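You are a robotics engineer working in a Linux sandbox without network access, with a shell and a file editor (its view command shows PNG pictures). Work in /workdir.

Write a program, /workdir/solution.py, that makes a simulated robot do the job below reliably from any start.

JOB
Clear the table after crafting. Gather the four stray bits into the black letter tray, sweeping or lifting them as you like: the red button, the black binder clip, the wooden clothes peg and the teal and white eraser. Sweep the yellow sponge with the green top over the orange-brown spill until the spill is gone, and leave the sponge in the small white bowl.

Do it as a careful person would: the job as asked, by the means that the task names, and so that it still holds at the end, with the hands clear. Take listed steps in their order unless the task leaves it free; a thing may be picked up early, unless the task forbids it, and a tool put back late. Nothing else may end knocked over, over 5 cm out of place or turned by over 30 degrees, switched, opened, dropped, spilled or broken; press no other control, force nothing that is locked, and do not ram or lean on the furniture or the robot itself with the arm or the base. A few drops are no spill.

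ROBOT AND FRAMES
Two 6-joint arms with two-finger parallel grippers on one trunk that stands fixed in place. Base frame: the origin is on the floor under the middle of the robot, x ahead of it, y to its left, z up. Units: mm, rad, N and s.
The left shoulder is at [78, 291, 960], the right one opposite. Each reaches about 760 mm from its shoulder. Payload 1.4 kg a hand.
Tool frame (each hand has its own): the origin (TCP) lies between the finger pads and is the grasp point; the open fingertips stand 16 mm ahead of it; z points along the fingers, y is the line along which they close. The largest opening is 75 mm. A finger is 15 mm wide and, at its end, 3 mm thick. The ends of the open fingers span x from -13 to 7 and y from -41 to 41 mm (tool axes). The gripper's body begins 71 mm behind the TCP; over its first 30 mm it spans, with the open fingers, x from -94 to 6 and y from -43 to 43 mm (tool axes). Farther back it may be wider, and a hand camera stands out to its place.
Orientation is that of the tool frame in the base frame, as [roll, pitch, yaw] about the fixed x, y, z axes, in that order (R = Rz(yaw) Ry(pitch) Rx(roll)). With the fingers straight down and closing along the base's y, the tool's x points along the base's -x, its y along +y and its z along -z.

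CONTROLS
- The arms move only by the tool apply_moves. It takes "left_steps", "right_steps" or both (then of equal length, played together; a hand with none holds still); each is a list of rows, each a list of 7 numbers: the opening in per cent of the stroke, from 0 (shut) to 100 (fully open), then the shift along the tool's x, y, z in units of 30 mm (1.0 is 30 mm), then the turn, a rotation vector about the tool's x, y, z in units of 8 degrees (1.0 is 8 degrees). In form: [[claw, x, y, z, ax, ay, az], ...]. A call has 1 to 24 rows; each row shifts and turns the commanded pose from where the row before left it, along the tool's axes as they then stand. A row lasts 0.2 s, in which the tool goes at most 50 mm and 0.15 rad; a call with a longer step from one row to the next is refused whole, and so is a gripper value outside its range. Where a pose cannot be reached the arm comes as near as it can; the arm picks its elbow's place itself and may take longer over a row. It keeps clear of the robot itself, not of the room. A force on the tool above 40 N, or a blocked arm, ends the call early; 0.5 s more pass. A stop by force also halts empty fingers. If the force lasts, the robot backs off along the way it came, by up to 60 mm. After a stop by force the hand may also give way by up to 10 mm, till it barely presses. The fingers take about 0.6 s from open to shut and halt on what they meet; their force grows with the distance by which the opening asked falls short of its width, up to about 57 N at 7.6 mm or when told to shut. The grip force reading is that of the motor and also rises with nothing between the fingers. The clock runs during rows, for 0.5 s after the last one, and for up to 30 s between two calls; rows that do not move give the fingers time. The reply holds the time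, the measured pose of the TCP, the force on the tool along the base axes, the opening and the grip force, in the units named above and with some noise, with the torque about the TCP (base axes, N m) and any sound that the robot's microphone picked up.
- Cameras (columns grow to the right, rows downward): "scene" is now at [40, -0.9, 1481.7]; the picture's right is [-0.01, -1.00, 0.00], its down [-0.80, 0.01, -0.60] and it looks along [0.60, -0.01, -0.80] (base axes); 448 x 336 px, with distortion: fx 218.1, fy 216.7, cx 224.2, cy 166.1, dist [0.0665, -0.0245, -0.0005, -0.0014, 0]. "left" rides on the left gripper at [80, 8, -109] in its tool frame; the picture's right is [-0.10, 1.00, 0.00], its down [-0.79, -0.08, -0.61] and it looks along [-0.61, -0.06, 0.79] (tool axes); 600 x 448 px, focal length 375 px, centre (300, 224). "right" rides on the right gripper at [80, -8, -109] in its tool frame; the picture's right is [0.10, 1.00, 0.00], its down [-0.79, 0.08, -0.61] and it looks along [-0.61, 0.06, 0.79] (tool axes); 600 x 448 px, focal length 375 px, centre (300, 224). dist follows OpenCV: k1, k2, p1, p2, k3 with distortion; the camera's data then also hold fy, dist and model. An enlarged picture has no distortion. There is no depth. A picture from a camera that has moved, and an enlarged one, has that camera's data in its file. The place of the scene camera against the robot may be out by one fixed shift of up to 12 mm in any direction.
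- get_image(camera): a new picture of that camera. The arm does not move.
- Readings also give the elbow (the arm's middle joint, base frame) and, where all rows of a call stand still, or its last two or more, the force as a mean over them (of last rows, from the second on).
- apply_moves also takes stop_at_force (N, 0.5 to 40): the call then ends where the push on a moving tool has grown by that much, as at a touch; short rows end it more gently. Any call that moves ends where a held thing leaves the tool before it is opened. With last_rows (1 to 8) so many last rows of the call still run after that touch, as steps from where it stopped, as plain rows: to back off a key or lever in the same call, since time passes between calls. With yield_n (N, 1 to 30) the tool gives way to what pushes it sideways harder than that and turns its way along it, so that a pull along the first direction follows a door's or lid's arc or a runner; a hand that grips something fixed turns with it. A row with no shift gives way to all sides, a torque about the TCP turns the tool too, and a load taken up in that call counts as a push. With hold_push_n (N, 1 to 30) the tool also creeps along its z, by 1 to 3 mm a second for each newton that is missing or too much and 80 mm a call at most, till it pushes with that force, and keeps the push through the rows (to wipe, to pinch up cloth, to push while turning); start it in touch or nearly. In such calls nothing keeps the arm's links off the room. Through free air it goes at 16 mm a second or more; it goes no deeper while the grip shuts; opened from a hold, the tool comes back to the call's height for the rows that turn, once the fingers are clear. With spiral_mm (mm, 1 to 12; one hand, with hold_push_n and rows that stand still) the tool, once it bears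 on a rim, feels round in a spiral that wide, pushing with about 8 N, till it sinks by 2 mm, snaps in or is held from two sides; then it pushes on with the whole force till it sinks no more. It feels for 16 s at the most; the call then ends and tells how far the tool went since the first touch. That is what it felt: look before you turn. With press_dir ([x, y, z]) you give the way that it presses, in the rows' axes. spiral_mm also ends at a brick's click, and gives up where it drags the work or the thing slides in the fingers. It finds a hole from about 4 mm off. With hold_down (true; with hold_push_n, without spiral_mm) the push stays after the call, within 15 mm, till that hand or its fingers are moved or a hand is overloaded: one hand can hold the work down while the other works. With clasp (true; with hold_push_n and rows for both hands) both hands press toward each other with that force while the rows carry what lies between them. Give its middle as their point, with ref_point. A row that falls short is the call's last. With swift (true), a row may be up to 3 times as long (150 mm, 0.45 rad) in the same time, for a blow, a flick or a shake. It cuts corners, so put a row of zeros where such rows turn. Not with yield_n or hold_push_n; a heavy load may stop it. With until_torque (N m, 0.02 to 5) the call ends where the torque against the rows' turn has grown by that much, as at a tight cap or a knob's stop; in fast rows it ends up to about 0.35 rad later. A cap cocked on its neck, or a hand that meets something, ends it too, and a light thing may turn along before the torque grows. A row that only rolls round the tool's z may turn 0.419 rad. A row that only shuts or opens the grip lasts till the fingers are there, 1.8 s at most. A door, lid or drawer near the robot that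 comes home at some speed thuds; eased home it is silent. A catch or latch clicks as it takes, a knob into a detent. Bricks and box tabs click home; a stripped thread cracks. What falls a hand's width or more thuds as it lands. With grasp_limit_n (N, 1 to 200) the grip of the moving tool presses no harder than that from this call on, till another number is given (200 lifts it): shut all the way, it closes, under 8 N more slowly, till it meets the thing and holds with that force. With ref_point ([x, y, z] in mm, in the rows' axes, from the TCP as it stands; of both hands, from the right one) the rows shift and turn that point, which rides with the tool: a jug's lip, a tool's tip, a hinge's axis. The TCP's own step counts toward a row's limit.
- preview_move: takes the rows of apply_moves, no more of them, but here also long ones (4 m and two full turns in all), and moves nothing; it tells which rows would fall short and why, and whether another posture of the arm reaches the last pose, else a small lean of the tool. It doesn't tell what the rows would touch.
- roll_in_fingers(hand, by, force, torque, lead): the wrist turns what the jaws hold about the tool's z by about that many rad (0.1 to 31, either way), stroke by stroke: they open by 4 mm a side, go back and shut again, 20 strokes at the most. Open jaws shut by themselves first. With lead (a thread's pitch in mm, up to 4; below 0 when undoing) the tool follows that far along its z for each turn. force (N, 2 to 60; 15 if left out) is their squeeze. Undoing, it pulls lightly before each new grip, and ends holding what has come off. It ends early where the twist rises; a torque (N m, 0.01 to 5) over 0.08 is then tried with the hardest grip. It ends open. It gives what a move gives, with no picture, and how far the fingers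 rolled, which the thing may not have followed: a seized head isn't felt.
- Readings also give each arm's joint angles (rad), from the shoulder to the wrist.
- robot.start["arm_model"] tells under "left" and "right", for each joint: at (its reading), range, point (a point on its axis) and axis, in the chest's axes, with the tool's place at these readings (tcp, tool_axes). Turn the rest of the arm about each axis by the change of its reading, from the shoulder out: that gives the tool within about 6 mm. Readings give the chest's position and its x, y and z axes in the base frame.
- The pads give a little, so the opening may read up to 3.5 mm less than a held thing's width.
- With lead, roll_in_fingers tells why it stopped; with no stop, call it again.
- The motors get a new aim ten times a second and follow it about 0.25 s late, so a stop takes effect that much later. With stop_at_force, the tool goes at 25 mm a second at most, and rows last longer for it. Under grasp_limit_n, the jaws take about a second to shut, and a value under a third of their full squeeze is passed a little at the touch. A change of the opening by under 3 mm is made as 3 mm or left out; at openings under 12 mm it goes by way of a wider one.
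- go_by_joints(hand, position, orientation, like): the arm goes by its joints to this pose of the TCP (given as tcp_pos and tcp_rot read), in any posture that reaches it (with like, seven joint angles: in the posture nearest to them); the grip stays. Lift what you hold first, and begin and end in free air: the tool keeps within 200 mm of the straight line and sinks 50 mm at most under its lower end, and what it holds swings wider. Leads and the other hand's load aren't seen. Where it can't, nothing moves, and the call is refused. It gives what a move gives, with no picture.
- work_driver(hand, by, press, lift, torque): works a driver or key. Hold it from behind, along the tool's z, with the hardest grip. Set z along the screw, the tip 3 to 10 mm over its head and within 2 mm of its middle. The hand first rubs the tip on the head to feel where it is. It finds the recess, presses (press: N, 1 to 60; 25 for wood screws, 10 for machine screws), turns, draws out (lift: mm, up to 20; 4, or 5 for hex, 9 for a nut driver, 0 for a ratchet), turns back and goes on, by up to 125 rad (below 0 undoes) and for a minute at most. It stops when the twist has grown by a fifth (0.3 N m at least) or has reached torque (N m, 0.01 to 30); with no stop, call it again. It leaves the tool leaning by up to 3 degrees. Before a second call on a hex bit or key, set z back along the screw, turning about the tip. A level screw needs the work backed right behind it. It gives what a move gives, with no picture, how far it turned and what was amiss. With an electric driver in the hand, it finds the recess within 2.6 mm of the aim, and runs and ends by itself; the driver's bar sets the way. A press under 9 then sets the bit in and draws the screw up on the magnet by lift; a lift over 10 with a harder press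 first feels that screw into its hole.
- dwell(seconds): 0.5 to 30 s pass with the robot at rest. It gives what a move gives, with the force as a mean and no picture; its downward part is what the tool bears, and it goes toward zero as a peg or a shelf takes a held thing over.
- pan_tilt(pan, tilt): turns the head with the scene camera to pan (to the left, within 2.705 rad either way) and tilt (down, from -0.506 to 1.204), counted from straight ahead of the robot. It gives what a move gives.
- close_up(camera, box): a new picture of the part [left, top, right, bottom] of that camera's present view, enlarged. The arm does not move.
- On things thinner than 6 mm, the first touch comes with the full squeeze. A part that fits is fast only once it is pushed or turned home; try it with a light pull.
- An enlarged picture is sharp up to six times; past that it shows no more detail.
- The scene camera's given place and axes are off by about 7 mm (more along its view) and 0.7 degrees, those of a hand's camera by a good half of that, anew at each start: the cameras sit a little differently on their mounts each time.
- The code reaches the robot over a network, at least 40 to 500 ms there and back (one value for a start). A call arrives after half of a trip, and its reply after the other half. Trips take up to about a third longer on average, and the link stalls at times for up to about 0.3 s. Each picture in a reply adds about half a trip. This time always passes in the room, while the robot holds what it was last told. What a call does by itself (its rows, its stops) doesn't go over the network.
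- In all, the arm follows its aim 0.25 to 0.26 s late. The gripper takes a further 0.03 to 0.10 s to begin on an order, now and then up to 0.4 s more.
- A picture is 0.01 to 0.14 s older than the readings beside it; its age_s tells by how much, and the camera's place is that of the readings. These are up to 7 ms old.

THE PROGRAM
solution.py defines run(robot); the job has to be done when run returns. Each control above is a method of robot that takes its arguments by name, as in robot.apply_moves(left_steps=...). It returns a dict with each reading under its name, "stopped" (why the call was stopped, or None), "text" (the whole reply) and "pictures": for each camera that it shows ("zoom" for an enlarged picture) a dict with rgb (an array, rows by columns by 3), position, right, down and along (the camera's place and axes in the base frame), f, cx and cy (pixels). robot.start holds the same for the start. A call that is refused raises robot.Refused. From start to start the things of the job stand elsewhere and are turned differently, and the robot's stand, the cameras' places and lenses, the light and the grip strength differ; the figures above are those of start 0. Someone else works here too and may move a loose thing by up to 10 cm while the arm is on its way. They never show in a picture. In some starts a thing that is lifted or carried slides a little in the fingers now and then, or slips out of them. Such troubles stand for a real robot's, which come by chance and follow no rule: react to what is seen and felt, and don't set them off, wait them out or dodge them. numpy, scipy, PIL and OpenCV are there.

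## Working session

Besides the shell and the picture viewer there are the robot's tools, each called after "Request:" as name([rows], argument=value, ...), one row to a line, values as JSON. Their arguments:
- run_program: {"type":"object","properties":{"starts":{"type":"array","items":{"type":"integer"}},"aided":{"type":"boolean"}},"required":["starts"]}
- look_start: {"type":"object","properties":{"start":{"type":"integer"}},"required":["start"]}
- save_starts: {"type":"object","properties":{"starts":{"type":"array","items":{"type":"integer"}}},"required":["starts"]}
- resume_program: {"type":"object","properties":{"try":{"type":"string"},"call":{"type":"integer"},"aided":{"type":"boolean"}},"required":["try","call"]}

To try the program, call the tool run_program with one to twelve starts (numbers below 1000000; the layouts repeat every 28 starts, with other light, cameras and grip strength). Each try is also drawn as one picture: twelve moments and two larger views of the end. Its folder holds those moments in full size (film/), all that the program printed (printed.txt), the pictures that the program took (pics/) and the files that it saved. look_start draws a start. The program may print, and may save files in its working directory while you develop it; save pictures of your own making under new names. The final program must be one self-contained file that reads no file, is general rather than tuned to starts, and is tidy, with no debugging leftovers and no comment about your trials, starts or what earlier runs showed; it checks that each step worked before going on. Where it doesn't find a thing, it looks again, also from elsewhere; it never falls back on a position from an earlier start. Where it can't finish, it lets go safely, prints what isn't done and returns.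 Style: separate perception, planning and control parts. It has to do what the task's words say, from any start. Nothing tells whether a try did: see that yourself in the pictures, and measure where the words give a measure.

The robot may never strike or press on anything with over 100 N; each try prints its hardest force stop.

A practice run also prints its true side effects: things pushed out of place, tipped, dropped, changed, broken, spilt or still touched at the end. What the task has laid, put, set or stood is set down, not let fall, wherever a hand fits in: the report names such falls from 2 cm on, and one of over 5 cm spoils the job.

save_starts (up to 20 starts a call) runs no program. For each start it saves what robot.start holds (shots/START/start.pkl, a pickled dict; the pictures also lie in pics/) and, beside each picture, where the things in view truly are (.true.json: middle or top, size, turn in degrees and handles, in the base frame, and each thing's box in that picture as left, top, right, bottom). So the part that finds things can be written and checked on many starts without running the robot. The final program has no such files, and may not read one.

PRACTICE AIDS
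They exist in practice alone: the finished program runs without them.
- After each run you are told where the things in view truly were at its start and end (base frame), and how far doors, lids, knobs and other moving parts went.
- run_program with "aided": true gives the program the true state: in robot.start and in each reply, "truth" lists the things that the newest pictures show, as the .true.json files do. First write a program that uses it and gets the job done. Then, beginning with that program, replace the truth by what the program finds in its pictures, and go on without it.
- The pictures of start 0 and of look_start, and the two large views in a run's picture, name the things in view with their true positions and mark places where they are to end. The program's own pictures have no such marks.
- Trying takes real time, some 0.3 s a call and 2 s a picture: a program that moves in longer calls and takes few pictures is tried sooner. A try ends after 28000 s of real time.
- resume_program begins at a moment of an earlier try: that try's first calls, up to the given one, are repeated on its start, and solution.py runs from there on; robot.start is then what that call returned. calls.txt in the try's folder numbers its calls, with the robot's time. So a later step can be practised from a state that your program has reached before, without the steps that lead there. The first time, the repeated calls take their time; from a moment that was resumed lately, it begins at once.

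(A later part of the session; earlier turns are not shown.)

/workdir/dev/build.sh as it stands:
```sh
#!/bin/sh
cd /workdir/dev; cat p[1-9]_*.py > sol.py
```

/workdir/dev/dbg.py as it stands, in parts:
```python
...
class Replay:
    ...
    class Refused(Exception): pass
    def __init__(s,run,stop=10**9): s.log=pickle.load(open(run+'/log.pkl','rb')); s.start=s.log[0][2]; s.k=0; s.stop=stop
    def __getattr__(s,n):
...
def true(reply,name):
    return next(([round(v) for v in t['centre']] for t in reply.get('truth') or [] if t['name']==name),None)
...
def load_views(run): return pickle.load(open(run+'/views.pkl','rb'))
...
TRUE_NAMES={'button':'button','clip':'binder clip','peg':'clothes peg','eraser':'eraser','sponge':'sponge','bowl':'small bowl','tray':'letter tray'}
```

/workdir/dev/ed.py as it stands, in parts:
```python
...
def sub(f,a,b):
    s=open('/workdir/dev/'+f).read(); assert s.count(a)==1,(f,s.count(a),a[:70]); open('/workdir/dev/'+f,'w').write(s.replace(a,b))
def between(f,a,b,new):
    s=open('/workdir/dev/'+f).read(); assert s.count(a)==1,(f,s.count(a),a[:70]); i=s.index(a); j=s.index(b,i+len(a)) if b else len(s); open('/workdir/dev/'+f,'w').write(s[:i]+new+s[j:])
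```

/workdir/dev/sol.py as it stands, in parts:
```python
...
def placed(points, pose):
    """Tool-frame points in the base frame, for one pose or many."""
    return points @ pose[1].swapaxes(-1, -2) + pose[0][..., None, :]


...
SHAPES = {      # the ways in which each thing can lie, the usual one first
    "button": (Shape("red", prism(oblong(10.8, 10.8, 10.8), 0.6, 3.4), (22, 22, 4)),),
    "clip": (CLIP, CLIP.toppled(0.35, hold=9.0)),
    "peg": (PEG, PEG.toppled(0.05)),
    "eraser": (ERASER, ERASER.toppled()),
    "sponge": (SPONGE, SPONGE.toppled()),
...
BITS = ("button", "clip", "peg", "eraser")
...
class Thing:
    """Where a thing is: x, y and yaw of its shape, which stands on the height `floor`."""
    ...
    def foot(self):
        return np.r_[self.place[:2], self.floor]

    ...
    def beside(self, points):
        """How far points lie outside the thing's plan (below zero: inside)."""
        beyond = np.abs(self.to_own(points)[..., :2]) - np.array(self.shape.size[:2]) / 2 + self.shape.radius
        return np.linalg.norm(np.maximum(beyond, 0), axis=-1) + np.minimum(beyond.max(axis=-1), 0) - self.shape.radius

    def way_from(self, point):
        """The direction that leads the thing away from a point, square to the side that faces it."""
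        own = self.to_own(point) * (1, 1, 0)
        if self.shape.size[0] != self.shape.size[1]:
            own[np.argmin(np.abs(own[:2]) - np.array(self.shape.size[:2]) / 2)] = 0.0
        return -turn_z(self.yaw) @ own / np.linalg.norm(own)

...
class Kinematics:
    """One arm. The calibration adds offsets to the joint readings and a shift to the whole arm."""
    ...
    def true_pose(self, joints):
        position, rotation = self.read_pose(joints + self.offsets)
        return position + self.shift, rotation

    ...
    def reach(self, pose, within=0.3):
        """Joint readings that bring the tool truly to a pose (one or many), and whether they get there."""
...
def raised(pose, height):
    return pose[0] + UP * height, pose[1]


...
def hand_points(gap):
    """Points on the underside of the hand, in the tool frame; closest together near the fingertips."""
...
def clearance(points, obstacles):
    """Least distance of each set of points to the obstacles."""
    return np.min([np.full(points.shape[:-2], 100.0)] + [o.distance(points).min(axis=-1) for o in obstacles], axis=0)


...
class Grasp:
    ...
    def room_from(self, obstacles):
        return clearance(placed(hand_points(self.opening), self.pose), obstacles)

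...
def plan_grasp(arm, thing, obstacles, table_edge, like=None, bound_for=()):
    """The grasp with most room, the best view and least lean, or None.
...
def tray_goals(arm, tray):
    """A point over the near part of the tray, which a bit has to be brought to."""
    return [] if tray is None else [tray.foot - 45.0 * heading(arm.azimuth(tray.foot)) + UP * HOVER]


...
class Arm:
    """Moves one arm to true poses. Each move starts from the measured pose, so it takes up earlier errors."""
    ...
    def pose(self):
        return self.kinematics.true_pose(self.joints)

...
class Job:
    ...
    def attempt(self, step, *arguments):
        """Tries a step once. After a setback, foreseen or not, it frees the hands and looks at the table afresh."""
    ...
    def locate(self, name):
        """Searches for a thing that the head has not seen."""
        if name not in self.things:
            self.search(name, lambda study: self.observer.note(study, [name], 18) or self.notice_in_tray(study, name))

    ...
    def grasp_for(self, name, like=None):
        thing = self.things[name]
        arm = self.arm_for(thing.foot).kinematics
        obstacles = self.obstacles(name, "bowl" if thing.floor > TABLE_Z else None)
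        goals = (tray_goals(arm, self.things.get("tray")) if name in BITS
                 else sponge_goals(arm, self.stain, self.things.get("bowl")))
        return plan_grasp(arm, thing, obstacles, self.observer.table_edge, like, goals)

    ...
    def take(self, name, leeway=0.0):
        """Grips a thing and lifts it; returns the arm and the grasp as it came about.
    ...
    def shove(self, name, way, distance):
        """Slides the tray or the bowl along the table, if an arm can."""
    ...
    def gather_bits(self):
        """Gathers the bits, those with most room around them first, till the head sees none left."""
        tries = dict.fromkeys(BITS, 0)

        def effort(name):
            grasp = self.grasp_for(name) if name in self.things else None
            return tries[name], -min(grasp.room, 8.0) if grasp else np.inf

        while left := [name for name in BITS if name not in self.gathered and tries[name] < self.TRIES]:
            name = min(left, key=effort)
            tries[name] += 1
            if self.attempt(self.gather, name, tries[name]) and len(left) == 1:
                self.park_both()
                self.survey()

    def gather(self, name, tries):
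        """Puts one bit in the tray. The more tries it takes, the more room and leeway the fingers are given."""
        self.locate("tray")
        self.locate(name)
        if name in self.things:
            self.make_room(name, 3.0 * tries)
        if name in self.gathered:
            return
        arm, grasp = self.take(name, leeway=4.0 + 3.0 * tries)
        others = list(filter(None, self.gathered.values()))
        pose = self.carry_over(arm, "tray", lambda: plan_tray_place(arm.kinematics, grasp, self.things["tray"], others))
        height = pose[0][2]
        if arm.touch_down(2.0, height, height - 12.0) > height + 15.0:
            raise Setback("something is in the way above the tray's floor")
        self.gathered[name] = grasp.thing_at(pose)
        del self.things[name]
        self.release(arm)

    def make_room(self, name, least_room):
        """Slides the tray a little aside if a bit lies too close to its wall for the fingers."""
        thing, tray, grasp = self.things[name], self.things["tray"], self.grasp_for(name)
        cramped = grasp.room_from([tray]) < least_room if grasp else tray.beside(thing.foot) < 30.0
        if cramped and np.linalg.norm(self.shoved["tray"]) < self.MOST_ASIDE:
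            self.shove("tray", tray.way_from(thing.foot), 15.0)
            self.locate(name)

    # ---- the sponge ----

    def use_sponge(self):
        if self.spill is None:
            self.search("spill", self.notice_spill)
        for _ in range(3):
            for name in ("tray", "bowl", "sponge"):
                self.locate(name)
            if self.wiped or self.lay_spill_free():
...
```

```bash
cd /workdir/dev; cat > t_r166.py <<'E'
from dbg import *
run='../runs/043_start166'; V=load_views(run); L=pickle.load(open(run+'/log.pkl','rb')); A=Kinematics(L[0][2],'left')
for k in (180,186,194,196):
    v=V[k]; T={n:Thing(n,SHAPES[n][0],p) for n,p in v['things'].items()}
    for extra in (0,10,20):
        tr=replace(T['tray'],place=T['tray'].place-(0,extra,0))
        g=plan_grasp(A,T['clip'],[tr],v['edge'],None,tray_goals(A,tr)); a=g.pose[1]
        j=A.reach(g.pose)[0]; up=raised(g.pose,35); j=A.reach(up)[0]; ru=A.true_pose(j-Arm.RUN_UP)
        print(k,T['clip'].place,np.degrees(T['clip'].yaw).round(),'extra',extra,f"room {g.room:.1f} open {g.opening} pitch {np.arcsin(a[2,0]):.2f} roll {np.arcsin(a[2,1]):.2f}",g.pose[0],'runup',ru[0]-up[0],'room there',clearance(placed(hand_points(g.opening),ru),[tr]).round(1))
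E
python3 t_r166.py
```

```text
180 [438.7  82.1   3. ] 171.0 extra 0 room 3.7 open 38.0 pitch -0.60 roll -0.29 [446.9  83.3 782.6] runup [12.   0.7 21.5] room there 7.2
180 [438.7  82.1   3. ] 171.0 extra 10 room 12.1 open 38.0 pitch -0.30 roll -0.33 [447.3  83.2 783.6] runup [11.   1.4 22.1] room there 18.2
180 [438.7  82.1   3. ] 171.0 extra 20 room 14.5 open 48.0 pitch 0.00 roll -0.35 [446.8  82.7 784.3] runup [ 9.8  2.1 22.3] room there 24.2
186 [445.6  77.6   3.1] 176.0 extra 0 room 0.2 open 38.0 pitch -0.10 roll -0.35 [454.1  79.1 783.2] runup [10.3  2.  22.6] room there 8.4
186 [445.6  77.6   3.1] 176.0 extra 10 room 9.8 open 38.0 pitch 0.00 roll -0.35 [453.6  78.9 782.6] runup [ 9.9  2.2 22.7] room there 14.9
186 [445.6  77.6   3.1] 176.0 extra 20 room 15.1 open 48.0 pitch 0.00 roll -0.35 [453.6  78.9 784.3] runup [ 9.8  2.2 22.7] room there 21.4
194 [438.3  81.7   3.1] 176.0 extra 0 room 4.3 open 38.0 pitch -0.10 roll -0.35 [446.7  83.3 783.2] runup [10.4  1.8 22.2] room there 10.2
194 [438.3  81.7   3.1] 176.0 extra 10 room 13.8 open 38.0 pitch 0.00 roll -0.35 [446.3  83.  782.6] runup [10.1  2.  22.3] room there 18.1
194 [438.3  81.7   3.1] 176.0 extra 20 room 14.9 open 48.0 pitch 0.00 roll -0.26 [446.4  82.6 782.5] runup [ 9.8  1.9 22.4] room there 22.7
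196 [443.4  78.1   3.1] 176.0 extra 0 room 0.7 open 38.0 pitch -0.10 roll -0.35 [451.9  79.6 783.2] runup [10.3  1.9 22.5] room there 8.5
196 [443.4  78.1   3.1] 176.0 extra 10 room 10.2 open 38.0 pitch 0.00 roll -0.35 [451.5  79.4 782.6] runup [ 9.9  2.1 22.6] room there 15.2
196 [443.4  78.1   3.1] 176.0 extra 20 room 15.5 open 48.0 pitch 0.00 roll -0.35 [451.5  79.4 784.3] runup [ 9.9  2.2 22.6] room there 21.7
```

```bash
cd /workdir/dev; cat > t_tight.py <<'E'
from dbg import *
import json,os
for n in map(int,sys.argv[1:]):
    T={}
    for m in (n,n+28):
        if not os.path.exists(f'../shots/{m}/start.pkl'): continue
        start=pickle.load(open(f'../shots/{m}/start.pkl','rb'))
        for c in ('scene','left','right'):
            for t in json.load(open(f'../shots/{m}/pics/000_{c}.true.json'))['things']:
                for k,v in TRUE_NAMES.items():
                    if t['name']==v: T[k]=Thing(k,SHAPES[k][0],np.r_[t['centre'][:2],np.radians(t.get('yaw',0)+(90 if k=='tray' else 0))])
    A=Kinematics(start,'left'); out=[]; tr=T['tray']; edge=tr.foot[0]-150
    for b in BITS:
        if b in T and tr.beside(T[b].foot)<50:
            g=plan_grasp(A,T[b],[tr],edge,None,tray_goals(A,tr))
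            out.append(f"{b} d{tr.beside(T[b].foot):.0f} "+('NO' if g is None else f"room {g.room:.1f} p{np.arcsin(g.pose[1][2,0]):.2f} r{np.arcsin(g.pose[1][2,1]):.2f}"))
    if out: print(n,' | '.join(out),flush=True)
E
(python3 t_tight.py $(seq 0 13) > o1.txt 2>&1 & python3 t_tight.py $(seq 14 27) > o2.txt 2>&1; wait); cat o1.txt o2.txt
```

```text
2 button d46 room 15.2 p0.00 r0.00
3 button d30 room 16.0 p0.00 r0.00 | peg d28 room 5.7 p-0.20 r-0.29
6 peg d40 room 14.1 p-0.60 r-0.12
7 button d29 room 14.8 p0.00 r0.00
10 button d25 room 17.5 p0.00 r0.00
14 clip d37 room 11.0 p0.00 r-0.26
16 button d25 room 16.8 p0.00 r0.00
17 button d28 room 20.1 p0.00 r0.00
18 clip d44 room 13.5 p-0.30 r-0.33
20 eraser d39 room 12.0 p-0.70 r-0.19
24 peg d38 room 15.0 p-0.70 r-0.06
25 button d45 room 17.4 p0.00 r0.00
26 clip d26 room 1.1 p-0.20 r-0.34
```

```bash
cd /workdir/dev; python3 - <<'E'
from ed import *
between('p5_job.py','    def gather(self, name, tries):','        others = list(filter','''    def gather(self, name, margin):
        """Puts one bit in the tray; the margin is what the fingers are allowed for errors, beside and below them."""
        self.locate("tray")
        self.locate(name)
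        self.make_room(name, margin)
        if name in self.gathered:
            return
        arm, grasp = self.take(name, margin)
''')
between('p5_job.py','    def make_room(self, name, least_room):','    # ---- the sponge','''    def make_room(self, name, least_room):
        """Slides the tray aside, a little at a time, while a bit lies too close to its wall for the fingers."""
        for _ in range(2):
            if name in self.gathered or np.linalg.norm(self.shoved["tray"]) > self.MOST_ASIDE:
                return
            thing, tray, grasp = self.things[name], self.things["tray"], self.grasp_for(name)
            if grasp.room_from([tray]) > least_room if grasp else tray.beside(thing.foot) > 30.0:
                return
            self.shove("tray", tray.way_from(thing.foot), 15.0)
            self.locate(name)

''')
sub('p5_job.py','self.attempt(self.gather, name, tries[name])','self.attempt(self.gather, name, 4.0 + 3.0 * tries[name])')
E
sh build.sh; awk 'length>120' sol.py; sed -n '/---- the bits/,/---- the sponge/p' p5_job.py; cat ed.py; sed -n '/gather \[.peg/,$p' ../runs/043_start143/trace.txt | head -24 | cut -c1-180
```

```text
    # ---- the bits ----

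    def gather_bits(self):
        """Gathers the bits, those with most room around them first, till the head sees none left."""
        tries = dict.fromkeys(BITS, 0)

        def effort(name):
            grasp = self.grasp_for(name) if name in self.things else None
            return tries[name], -min(grasp.room, 8.0) if grasp else np.inf

        while left := [name for name in BITS if name not in self.gathered and tries[name] < self.TRIES]:
            name = min(left, key=effort)
            tries[name] += 1
            if self.attempt(self.gather, name, 4.0 + 3.0 * tries[name]) and len(left) == 1:
                self.park_both()
                self.survey()

    def gather(self, name, margin):
        """Puts one bit in the tray; the margin is what the fingers are allowed for errors, beside and below them."""
        self.locate("tray")
        self.locate(name)
        self.make_room(name, margin)
        if name in self.gathered:
            return
        arm, grasp = self.take(name, margin)
        others = list(filter(None, self.gathered.values()))
        pose = self.carry_over(arm, "tray", lambda: plan_tray_place(arm.kinematics, grasp, self.things["tray"], others))
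        height = pose[0][2]
        if arm.touch_down(2.0, height, height - 12.0) > height + 15.0:
            raise Setback("something is in the way above the tray's floor")
        self.gathered[name] = grasp.thing_at(pose)
        del self.things[name]
        self.release(arm)

    def make_room(self, name, least_room):
        """Slides the tray aside, a little at a time, while a bit lies too close to its wall for the fingers."""
        for _ in range(2):
            if name in self.gathered or np.linalg.norm(self.shoved["tray"]) > self.MOST_ASIDE:
                return
            thing, tray, grasp = self.things[name], self.things["tray"], self.grasp_for(name)
            if grasp.room_from([tray]) > least_room if grasp else tray.beside(thing.foot) > 30.0:
                return
            self.shove("tray", tray.way_from(thing.foot), 15.0)
            self.locate(name)

    # ---- the sponge ----
"""sub(file, old, new): exact, unique replacement"""
def sub(f,a,b):
    s=open('/workdir/dev/'+f).read(); assert s.count(a)==1,(f,s.count(a),a[:70]); open('/workdir/dev/'+f,'w').write(s.replace(a,b))
def between(f,a,b,new):
    s=open('/workdir/dev/'+f).read(); assert s.count(a)==1,(f,s.count(a),a[:70]); i=s.index(a); j=s.index(b,i+len(a)) if b else len(s); open('/workdir/dev/'+f,'w').write(s[:i]+new+s[j:])
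[166] gather ['peg']
[166] make_room ['peg']
  open_to t=280.1 tipz 97.9  F [-0.9, -0.5, -1.2] gap 26.5 grip 0.1 
  open_to t=282.5 tipz 95.6  F [6.1, -0.5, 0.9] gap 26.5 grip 0.0 
[172] Setback: there is no way to take the peg.
  open_to t=284.3 tipz 88.5  F [4.4, -0.2, -0.1] gap 75.0 grip 0.1 
[174] survey []
      {'tray': [496.0, 3.0], 'bowl': [581.0, -390.0], 'peg': [581.0, 137.0], 'sponge': [460.0, -441.0]} in tray ['button', 'clip', 'eraser'] False
[177] gather ['peg']
[177] make_room ['peg']
  open_to t=296.7 tipz 99.2  F [-2.2, 0.8, 0.3] gap 75.0 grip 0.0 
[186] survey []
      {'tray': [498.0, -7.0], 'bowl': [581.0, -390.0], 'peg': [585.0, 138.0], 'sponge': [460.0, -441.0]} in tray ['button', 'clip', 'eraser'] False
  open_to t=321.2 tipz 99.9  F [-6.4, 1.1, 0.2] gap 26.0 grip 0.1 
  settle t=327.6 tipz 19.5 err(tool) [0.4 0.2 0.4] rot [-0.  -0.2  0.2] F [0.9, -0.4, 2.0] gap 26.0 grip 0.1 
  touch_down t=332.1 tipz 1.2  F [1.8, -0.2, 5.9] gap 26.0 grip 0.0 
  shut t=334.6 tipz 1.4  F [-9.1, 2.3, 3.6] gap 14.5 grip 13.6 
  touch_down t=349.9 tipz 8.8  F [6.5, -4.6, 4.3] gap 13.9 grip 10.6 
  open_to t=355.4 tipz 7.7  F [-3.7, 2.8, 0.4] gap 27.9 grip 0.2 
[221] survey []
      {'tray': [498.0, -7.0], 'bowl': [581.0, -390.0], 'sponge': [460.0, -442.0]} in tray ['button', 'clip', 'eraser', 'peg'] False
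[224] use_sponge []
  open_to t=372.5 tipz 106.5  F [-5.0, 0.4, -0.5] gap 75.0 grip 0.0 
  settle t=382.1 tipz 41.4 err(tool) [ 0.3 -0.8  0.5] rot [0.1 0.2 0.1] F [1.5, -2.1, 1.6] gap 75.0 grip 0.0 
```

```bash
cd /workdir/dev; python3 - <<'E'
from ed import *
sub('p5_job.py','''            if grasp.room_from([tray]) > least_room if grasp else tray.beside(thing.foot) > 30.0:
                return
''','''            roomy = grasp.room_from([tray]) > least_room if grasp else tray.beside(thing.foot) > 30.0
            if roomy:
                return
''')
sub('p5_job.py','4.0 + 3.0 * tries[name])','min(4.0 + 3.0 * tries[name], 13.0))')
E
sh build.sh; awk 'length>120' sol.py
```

```text
(no output)
```

Request:
run_program(starts=[194,222,250,171,199,174,175,178,184,185,188,192], aided=true)

```text
start 194: the program ran to its end; ended at 652 s after 374 calls; force stops 0; side effects: none; picture: runs/044_start194/film.png
truly, at the start (base frame, mm): button middle [446.0, 181.0, 762.0], turned 163.0 degrees; letter tray middle [440.0, -50.0, 792.0], turned -90.0 degrees; binder clip middle [432.0, 86.0, 772.0], turned 176.0 degrees; clothes peg middle [501.0, 292.0, 765.0], turned -36.0 degrees; eraser middle [309.0, 291.0, 766.0], turned 97.0 degrees; sponge middle [326.0, -458.0, 776.0]; small bowl middle [518.0, -472.0, 783.0], turned -117.0 degrees; clothes peg jaw middle [509.0, 297.0, 765.0], turned to -0.0 degrees (shut 0.0, open 22.0); binder clip jaw middle [425.0, 76.0, 772.0], turned to -0.0 degrees (shut 0.0, open 40.0)
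truly, at the end (base frame, mm): button middle [425.0, -3.0, 766.0], turned 101.0 degrees; letter tray middle [436.0, -70.0, 792.0], turned -92.0 degrees; binder clip middle [417.0, -106.0, 776.0], turned -156.0 degrees; clothes peg middle [365.0, -28.0, 769.0], turned -52.0 degrees; eraser middle [364.0, -101.0, 770.0], turned -115.0 degrees; sponge middle [497.0, -395.0, 809.0]; small bowl middle [497.0, -387.0, 783.0], turned -116.0 degrees
truly, parts that move: clothes peg jaw turns from 0 (shut) to 22 (open) degrees: -0 at the start, -0 to -0 on the way, -0 at the end; binder clip jaw turns from 0 (shut) to 40 (open) degrees: -0 at the start, -0 to 6.6 on the way, -0 at the end; glue gun switch slides from 0 (shut) to 8 (open) mm: 0 at the start, 0 to 0 on the way, 0 at the end; loaded glue stick slides from 0 (shut) to 50 (open) mm: 0 at the start, 0 to 0 on the way, 0 at the end; glue gun trigger slides from 0 (shut) to 12 (open) mm: -0 at the start, -0 to -0 on the way, -0 at the end
[66] Setback: the bowl has been moved.

start 222: the program ran to its end; ended at 572 s after 340 calls; force stops 0; side effects: none; picture: runs/044_start222/film.png
truly, at the start (base frame, mm): button middle [446.0, 181.0, 762.0], turned 163.0 degrees; letter tray middle [440.0, -50.0, 792.0], turned -90.0 degrees; binder clip middle [432.0, 86.0, 772.0], turned 176.0 degrees; clothes peg middle [501.0, 292.0, 765.0], turned -36.0 degrees; eraser middle [309.0, 291.0, 766.0], turned 97.0 degrees; sponge middle [326.0, -458.0, 776.0]; small bowl middle [518.0, -472.0, 783.0], turned -117.0 degrees; clothes peg jaw middle [509.0, 297.0, 765.0], turned to -0.0 degrees (shut 0.0, open 22.0); binder clip jaw middle [425.0, 76.0, 772.0], turned to -0.0 degrees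 (shut 0.0, open 40.0)
truly, at the end (base frame, mm): button middle [430.0, -1.0, 766.0], turned 176.0 degrees; letter tray middle [437.0, -70.0, 792.0], turned -93.0 degrees; binder clip middle [420.0, -108.0, 776.0], turned -152.0 degrees; clothes peg middle [366.0, -23.0, 769.0], turned -54.0 degrees; eraser middle [371.0, -101.0, 770.0], turned -116.0 degrees; sponge middle [518.0, -480.0, 809.0]; small bowl middle [518.0, -472.0, 783.0], turned -117.0 degrees
truly, parts that move: clothes peg jaw turns from 0 (shut) to 22 (open) degrees: -0 at the start, -0 to -0 on the way, -0 at the end; binder clip jaw turns from 0 (shut) to 40 (open) degrees: -0 at the start, -0 to 7.6 on the way, -0 at the end; glue gun switch slides from 0 (shut) to 8 (open) mm: 0 at the start, 0 to 0 on the way, 0 at the end; loaded glue stick slides from 0 (shut) to 50 (open) mm: 0 at the start, 0 to 0 on the way, 0 at the end; glue gun trigger slides from 0 (shut) to 12 (open) mm: -0 at the start, -0 to -0 on the way, -0 at the end

start 250: the program ran to its end; ended at 561 s after 348 calls; force stops 0; side effects: none; picture: runs/044_start250/film.png
truly, at the start (base frame, mm): button middle [446.0, 181.0, 762.0], turned 163.0 degrees; letter tray middle [440.0, -50.0, 792.0], turned -90.0 degrees; binder clip middle [432.0, 86.0, 772.0], turned 176.0 degrees; clothes peg middle [501.0, 292.0, 765.0], turned -36.0 degrees; eraser middle [309.0, 291.0, 766.0], turned 97.0 degrees; sponge middle [326.0, -458.0, 776.0]; small bowl middle [518.0, -472.0, 783.0], turned -117.0 degrees; clothes peg jaw middle [509.0, 297.0, 765.0], turned to -0.0 degrees (shut 0.0, open 22.0); binder clip jaw middle [425.0, 76.0, 772.0], turned to -0.0 degrees (shut 0.0, open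 40.0)
truly, at the end (base frame, mm): button middle [426.0, 18.0, 766.0], turned 55.0 degrees; letter tray middle [438.0, -49.0, 792.0], turned -92.0 degrees; binder clip middle [438.0, -90.0, 776.0], turned -104.0 degrees; clothes peg middle [367.0, -7.0, 769.0], turned -52.0 degrees; eraser middle [369.0, -82.0, 770.0], turned -114.0 degrees; sponge middle [518.0, -480.0, 809.0]; small bowl middle [518.0, -472.0, 783.0], turned -117.0 degrees
truly, parts that move: clothes peg jaw turns from 0 (shut) to 22 (open) degrees: -0 at the start, -0 to -0 on the way, -0 at the end; binder clip jaw turns from 0 (shut) to 40 (open) degrees: -0 at the start, -0 to 7.1 on the way, -0 at the end; glue gun switch slides from 0 (shut) to 8 (open) mm: 0 at the start, 0 to 0 on the way, 0 at the end; loaded glue stick slides from 0 (shut) to 50 (open) mm: 0 at the start, 0 to 0 on the way, 0 at the end; glue gun trigger slides from 0 (shut) to 12 (open) mm: -0 at the start, -0 to -0 on the way, -0 at the end

start 171: the program ran to its end; ended at 518 s after 305 calls; force stops 0; side effects: none; picture: runs/044_start171/film.png
truly, at the start (base frame, mm): button middle [488.0, 140.0, 762.0], turned 65.0 degrees; letter tray middle [490.0, 0.0, 792.0], turned -90.0 degrees; binder clip middle [356.0, 204.0, 772.0], turned -46.0 degrees; clothes peg middle [583.0, 138.0, 765.0], turned -160.0 degrees; eraser middle [447.0, 297.0, 766.0], turned 166.0 degrees; sponge middle [454.0, -443.0, 776.0]; small bowl middle [574.0, -391.0, 783.0], turned -165.0 degrees; binder clip jaw middle [368.0, 207.0, 772.0], turned to -0.0 degrees (shut 0.0, open 40.0)
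truly, at the end (base frame, mm): button middle [440.0, -40.0, 766.0], turned 50.0 degrees; letter tray middle [490.0, 0.0, 792.0], turned -90.0 degrees; clothes peg middle [525.0, -42.0, 769.0], turned -150.0 degrees; eraser middle [406.0, 57.0, 770.0], turned 91.0 degrees; sponge middle [581.0, -388.0, 809.0]; small bowl middle [574.0, -391.0, 783.0], turned -165.0 degrees
truly, parts that move: binder clip jaw turns from 0 (shut) to 40 (open) degrees: -0 at the start, -0 to 13.1 on the way, -0 at the end; clothes peg jaw turns from 0 (shut) to 22 (open) degrees: -0 at the start, -0 to 2.3 on the way, -0 at the end; glue gun switch slides from 0 (shut) to 8 (open) mm: 0 at the start, 0 to 0 on the way, 0 at the end; loaded glue stick slides from 0 (shut) to 50 (open) mm: 0 at the start, 0 to 0 on the way, 0 at the end; glue gun trigger slides from 0 (shut) to 12 (open) mm: -0 at the start, -0 to -0 on the way, -0 at the end

start 199: the program ran to its end; ended at 649 s after 340 calls; force stops 0; side effects: none; picture: runs/044_start199/film.png
truly, at the start (base frame, mm): button middle [488.0, 140.0, 762.0], turned 65.0 degrees; letter tray middle [490.0, 0.0, 792.0], turned -90.0 degrees; binder clip middle [356.0, 204.0, 772.0], turned -46.0 degrees; clothes peg middle [583.0, 138.0, 765.0], turned -160.0 degrees; eraser middle [447.0, 297.0, 766.0], turned 166.0 degrees; sponge middle [454.0, -443.0, 776.0]; small bowl middle [574.0, -391.0, 783.0], turned -165.0 degrees; binder clip jaw middle [368.0, 207.0, 772.0], turned to -0.0 degrees (shut 0.0, open 40.0)
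truly, at the end (base frame, mm): button middle [458.0, -51.0, 766.0], turned 49.0 degrees; letter tray middle [491.0, -12.0, 792.0], turned -89.0 degrees; binder clip middle [403.0, 4.0, 765.0], turned 4.0 degrees; clothes peg middle [531.0, -59.0, 769.0], turned -131.0 degrees; eraser middle [480.0, 30.0, 770.0], turned 61.0 degrees; sponge middle [579.0, -397.0, 809.0]; small bowl middle [574.0, -391.0, 783.0], turned -165.0 degrees
truly, parts that move: binder clip jaw turns from 0 (shut) to 40 (open) degrees: -0 at the start, -0 to 5.1 on the way, -0 at the end; clothes peg jaw turns from 0 (shut) to 22 (open) degrees: -0 at the start, -0 to -0 on the way, -0 at the end; glue gun switch slides from 0 (shut) to 8 (open) mm: 0 at the start, 0 to 0 on the way, 0 at the end; loaded glue stick slides from 0 (shut) to 50 (open) mm: 0 at the start, 0 to 0 on the way, 0 at the end; glue gun trigger slides from 0 (shut) to 12 (open) mm: -0 at the start, -0 to -0 on the way, -0 at the end
[116] Setback: it has slipped from the fingers.

start 174: the program ran to its end; ended at 609 s after 301 calls; force stops 0; side effects: none; picture: runs/044_start174/film.png
truly, at the start (base frame, mm): button middle [376.0, 139.0, 762.0], turned 127.0 degrees; letter tray middle [501.0, -12.0, 792.0], turned -85.0 degrees; binder clip middle [386.0, 289.0, 772.0], turned 95.0 degrees; clothes peg middle [581.0, 146.0, 765.0], turned 163.0 degrees; eraser middle [471.0, 275.0, 766.0], turned 164.0 degrees; sponge middle [415.0, -376.0, 776.0]; small bowl middle [567.0, -432.0, 783.0], turned -46.0 degrees; binder clip jaw middle [375.0, 294.0, 772.0], turned to -0.0 degrees (shut 0.0, open 40.0); clothes peg jaw middle [574.0, 139.0, 765.0], turned to -0.0 degrees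 (shut 0.0, open 22.0)
truly, at the end (base frame, mm): letter tray middle [501.0, -11.0, 792.0], turned -84.0 degrees; eraser middle [438.0, -62.0, 770.0], turned -106.0 degrees; sponge middle [575.0, -432.0, 809.0]; small bowl middle [567.0, -432.0, 783.0], turned -46.0 degrees
truly, parts that move: binder clip jaw turns from 0 (shut) to 40 (open) degrees: -0 at the start, -0 to 13.3 on the way, -0 at the end; clothes peg jaw turns from 0 (shut) to 22 (open) degrees: -0 at the start, -0 to -0 on the way, -0 at the end; glue gun switch slides from 0 (shut) to 8 (open) mm: 0 at the start, 0 to 0 on the way, 0 at the end; loaded glue stick slides from 0 (shut) to 50 (open) mm: 0 at the start, 0 to 0 on the way, 0 at the end; glue gun trigger slides from 0 (shut) to 12 (open) mm: -0 at the start, -0 to -0 on the way, -0 at the end
[90] Setback: it has slipped from the fingers.

start 175: the program ran to its end; ended at 553 s after 303 calls; force stops 0; side effects: none; picture: runs/044_start175/film.png
truly, at the start (base frame, mm): button middle [451.0, 211.0, 762.0], turned 39.0 degrees; letter tray middle [520.0, 71.0, 792.0], turned 89.0 degrees; clothes peg middle [513.0, 353.0, 765.0], turned -106.0 degrees; eraser middle [433.0, 257.0, 766.0], turned 131.0 degrees; sponge middle [451.0, -369.0, 776.0]; small bowl middle [608.0, -346.0, 783.0], turned 151.0 degrees; clothes peg jaw middle [520.0, 346.0, 765.0], turned to -0.0 degrees (shut 0.0, open 22.0)
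truly, at the end (base frame, mm): button middle [455.0, 29.0, 766.0], turned 25.0 degrees; letter tray middle [520.0, 71.0, 792.0], turned 89.0 degrees; clothes peg middle [446.0, 115.0, 769.0], turned -46.0 degrees; eraser middle [555.0, 111.0, 770.0], turned -168.0 degrees; sponge middle [617.0, -349.0, 809.0]; small bowl middle [608.0, -346.0, 783.0], turned 151.0 degrees
truly, parts that move: clothes peg jaw turns from 0 (shut) to 22 (open) degrees: -0 at the start, -0 to -0 on the way, -0 at the end; binder clip jaw turns from 0 (shut) to 40 (open) degrees: -0 at the start, -0 to 12.3 on the way, -0 at the end; glue gun switch slides from 0 (shut) to 8 (open) mm: 0 at the start, 0 to 0 on the way, 0 at the end; loaded glue stick slides from 0 (shut) to 50 (open) mm: 0 at the start, 0 to 0 on the way, 0 at the end; glue gun trigger slides from 0 (shut) to 12 (open) mm: -0 at the start, -0 to -0 on the way, -0 at the end

start 178: the program ran to its end; ended at 580 s after 327 calls; force stops 0; side effects: none; picture: runs/044_start178/film.png
truly, at the start (base frame, mm): button middle [450.0, 135.0, 762.0], turned 179.0 degrees; letter tray middle [490.0, 0.0, 792.0], turned -90.0 degrees; binder clip middle [445.0, 227.0, 772.0], turned 150.0 degrees; clothes peg middle [509.0, 193.0, 765.0], turned 141.0 degrees; eraser middle [461.0, 320.0, 766.0], turned 56.0 degrees; sponge middle [545.0, -261.0, 776.0]; small bowl middle [561.0, -405.0, 783.0], turned -126.0 degrees; binder clip jaw middle [434.0, 221.0, 772.0], turned to -0.0 degrees (shut 0.0, open 40.0); clothes peg jaw middle [500.0, 190.0, 765.0], turned to -0.0 degrees (shut 0.0, open 22.0)
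truly, at the end (base frame, mm): button middle [452.0, -41.0, 766.0], turned 164.0 degrees; letter tray middle [490.0, 0.0, 792.0], turned -90.0 degrees; binder clip middle [397.0, -60.0, 778.0], turned 62.0 degrees; clothes peg middle [496.0, 19.0, 769.0], turned -175.0 degrees; eraser middle [394.0, 23.0, 770.0], turned -4.0 degrees; sponge middle [564.0, -412.0, 809.0]; small bowl middle [561.0, -405.0, 783.0], turned -126.0 degrees
truly, parts that move: binder clip jaw turns from 0 (shut) to 40 (open) degrees: -0 at the start, -0 to 13.8 on the way, -0 at the end; clothes peg jaw turns from 0 (shut) to 22 (open) degrees: -0 at the start, -0 to -0 on the way, -0 at the end; glue gun switch slides from 0 (shut) to 8 (open) mm: 0 at the start, 0 to 0 on the way, 0 at the end; loaded glue stick slides from 0 (shut) to 50 (open) mm: 0 at the start, 0 to 0 on the way, 0 at the end; glue gun trigger slides from 0 (shut) to 12 (open) mm: -0 at the start, -0 to -0 on the way, -0 at the end
[113] Setback: it has slipped from the fingers.

start 184: the program ran to its end; ended at 639 s after 390 calls; force stops 0; side effects: none; picture: runs/044_start184/film.png
truly, at the start (base frame, mm): button middle [359.0, 156.0, 762.0], turned -7.0 degrees; letter tray middle [455.0, 2.0, 792.0], turned -100.0 degrees; binder clip middle [432.0, 254.0, 772.0], turned -108.0 degrees; clothes peg middle [489.0, 318.0, 765.0], turned 158.0 degrees; eraser middle [382.0, 400.0, 766.0], turned 50.0 degrees; sponge middle [341.0, -433.0, 776.0]; small bowl middle [523.0, -366.0, 783.0], turned -164.0 degrees; binder clip jaw middle [440.0, 245.0, 772.0], turned to -0.0 degrees (shut 0.0, open 40.0); clothes peg jaw middle [481.0, 312.0, 765.0], turned to -0.0 degrees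 (shut 0.0, open 22.0)
truly, at the end (base frame, mm): button middle [435.0, -20.0, 766.0], turned -6.0 degrees; letter tray middle [454.0, 2.0, 792.0], turned -100.0 degrees; binder clip middle [435.0, 37.0, 776.0], turned -97.0 degrees; clothes peg middle [379.0, -26.0, 769.0], turned -127.0 degrees; eraser middle [366.0, 55.0, 770.0], turned -10.0 degrees; sponge middle [528.0, -371.0, 809.0]; small bowl middle [523.0, -366.0, 783.0], turned -164.0 degrees
truly, parts that move: binder clip jaw turns from 0 (shut) to 40 (open) degrees: -0 at the start, -0 to 11.8 on the way, -0 at the end; clothes peg jaw turns from 0 (shut) to 22 (open) degrees: -0 at the start, -0 to -0 on the way, -0 at the end; glue gun switch slides from 0 (shut) to 8 (open) mm: 0 at the start, 0 to 0 on the way, 0 at the end; loaded glue stick slides from 0 (shut) to 50 (open) mm: 0 at the start, 0 to 0 on the way, 0 at the end; glue gun trigger slides from 0 (shut) to 12 (open) mm: -0 at the start, -0 to -0 on the way, -0 at the end

start 185: the program ran to its end; ended at 688 s after 416 calls; force stops 0; side effects: tray was pushed out of place; picture: runs/044_start185/film.png
truly, at the start (base frame, mm): button middle [419.0, 187.0, 762.0], turned 11.0 degrees; letter tray middle [516.0, 38.0, 792.0], turned 84.0 degrees; binder clip middle [430.0, 297.0, 772.0], turned 170.0 degrees; clothes peg middle [567.0, 240.0, 765.0], turned 88.0 degrees; eraser middle [467.0, 347.0, 766.0], turned -174.0 degrees; sponge middle [455.0, -342.0, 776.0]; small bowl middle [580.0, -231.0, 783.0], turned -6.0 degrees; binder clip jaw middle [422.0, 288.0, 772.0], turned to -0.0 degrees (shut 0.0, open 40.0)
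truly, at the end (base frame, mm): letter tray middle [499.0, -25.0, 792.0], turned 86.0 degrees; clothes peg middle [479.0, -5.0, 769.0], turned 120.0 degrees; eraser middle [427.0, -38.0, 770.0], turned -173.0 degrees; sponge middle [586.0, -227.0, 809.0]; small bowl middle [580.0, -231.0, 783.0], turned -6.0 degrees
truly, parts that move: binder clip jaw turns from 0 (shut) to 40 (open) degrees: -0 at the start, -0 to 9.5 on the way, -0 at the end; clothes peg jaw turns from 0 (shut) to 22 (open) degrees: -0 at the start, -0 to -0 on the way, -0 at the end; glue gun switch slides from 0 (shut) to 8 (open) mm: 0 at the start, 0 to 0 on the way, 0 at the end; glue gun trigger slides from 0 (shut) to 12 (open) mm: -0 at the start, -0 to -0 on the way, -0 at the end; loaded glue stick slides from 0 (shut) to 50 (open) mm: 0 at the start, 0 to 0 on the way, 0 at the end

start 188: the program ran to its end; ended at 559 s after 320 calls; force stops 0; side effects: none; picture: runs/044_start188/film.png
truly, at the start (base frame, mm): button middle [443.0, 306.0, 762.0], turned 60.0 degrees; letter tray middle [490.0, 0.0, 792.0], turned -90.0 degrees; binder clip middle [548.0, 267.0, 772.0], turned 86.0 degrees; clothes peg middle [489.0, 284.0, 765.0], turned 75.0 degrees; eraser middle [454.0, 149.0, 766.0], turned -24.0 degrees; sponge middle [425.0, -417.0, 776.0]; small bowl middle [561.0, -375.0, 783.0], turned 169.0 degrees; clothes peg jaw middle [482.0, 291.0, 765.0], turned to -0.0 degrees (shut 0.0, open 22.0); binder clip jaw middle [538.0, 274.0, 772.0], turned to -0.0 degrees (shut 0.0, open 40.0)
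truly, at the end (base frame, mm): button middle [481.0, 30.0, 766.0], turned 179.0 degrees; letter tray middle [489.0, 2.0, 792.0], turned -90.0 degrees; clothes peg middle [475.0, -39.0, 769.0], turned -104.0 degrees; eraser middle [566.0, 12.0, 770.0], turned 30.0 degrees; sponge middle [568.0, -374.0, 809.0]; small bowl middle [561.0, -375.0, 783.0], turned 169.0 degrees
truly, parts that move: clothes peg jaw turns from 0 (shut) to 22 (open) degrees: -0 at the start, -0 to -0 on the way, -0 at the end; binder clip jaw turns from 0 (shut) to 40 (open) degrees: -0 at the start, -0 to 11.9 on the way, -0 at the end; glue gun switch slides from 0 (shut) to 8 (open) mm: 0 at the start, 0 to 0 on the way, 0 at the end; loaded glue stick slides from 0 (shut) to 50 (open) mm: 0 at the start, 0 to 0 on the way, 0 at the end; glue gun trigger slides from 0 (shut) to 12 (open) mm: -0 at the start, -0 to -0 on the way, -0 at the end

start 192: the program ran to its end; ended at 740 s after 416 calls; force stops 0; side effects: none; picture: runs/044_start192/film.png
truly, at the start (base frame, mm): button middle [511.0, 199.0, 762.0], turned 118.0 degrees; letter tray middle [490.0, -50.0, 792.0], turned -90.0 degrees; binder clip middle [488.0, 164.0, 772.0], turned 131.0 degrees; clothes peg middle [553.0, 98.0, 765.0], turned 154.0 degrees; eraser middle [399.0, 144.0, 766.0], turned -136.0 degrees; sponge middle [396.0, -512.0, 776.0]; small bowl middle [573.0, -285.0, 783.0], turned 89.0 degrees; binder clip jaw middle [476.0, 162.0, 772.0], turned to -0.0 degrees (shut 0.0, open 40.0)
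truly, at the end (base frame, mm): button middle [403.0, -35.0, 766.0], turned 88.0 degrees; letter tray middle [490.0, -50.0, 792.0], turned -89.0 degrees; clothes peg middle [530.0, -93.0, 769.0], turned 149.0 degrees; eraser middle [404.0, -76.0, 770.0], turned 148.0 degrees; sponge middle [587.0, -283.0, 809.0]; small bowl middle [579.0, -288.0, 783.0], turned 93.0 degrees
truly, parts that move: binder clip jaw turns from 0 (shut) to 40 (open) degrees: -0 at the start, -0 to 18.2 on the way, -0 at the end; clothes peg jaw turns from 0 (shut) to 22 (open) degrees: -0 at the start, -0 to -0 on the way, -0 at the end; glue gun switch slides from 0 (shut) to 8 (open) mm: 0 at the start, 0 to 0 on the way, 0 at the end; glue gun trigger slides from 0 (shut) to 12 (open) mm: -0 at the start, -0 to -0 on the way, -0 at the end; loaded glue stick slides from 0 (shut) to 50 (open) mm: 0 at the start, 0 to 0 on the way, 0 at the end
```

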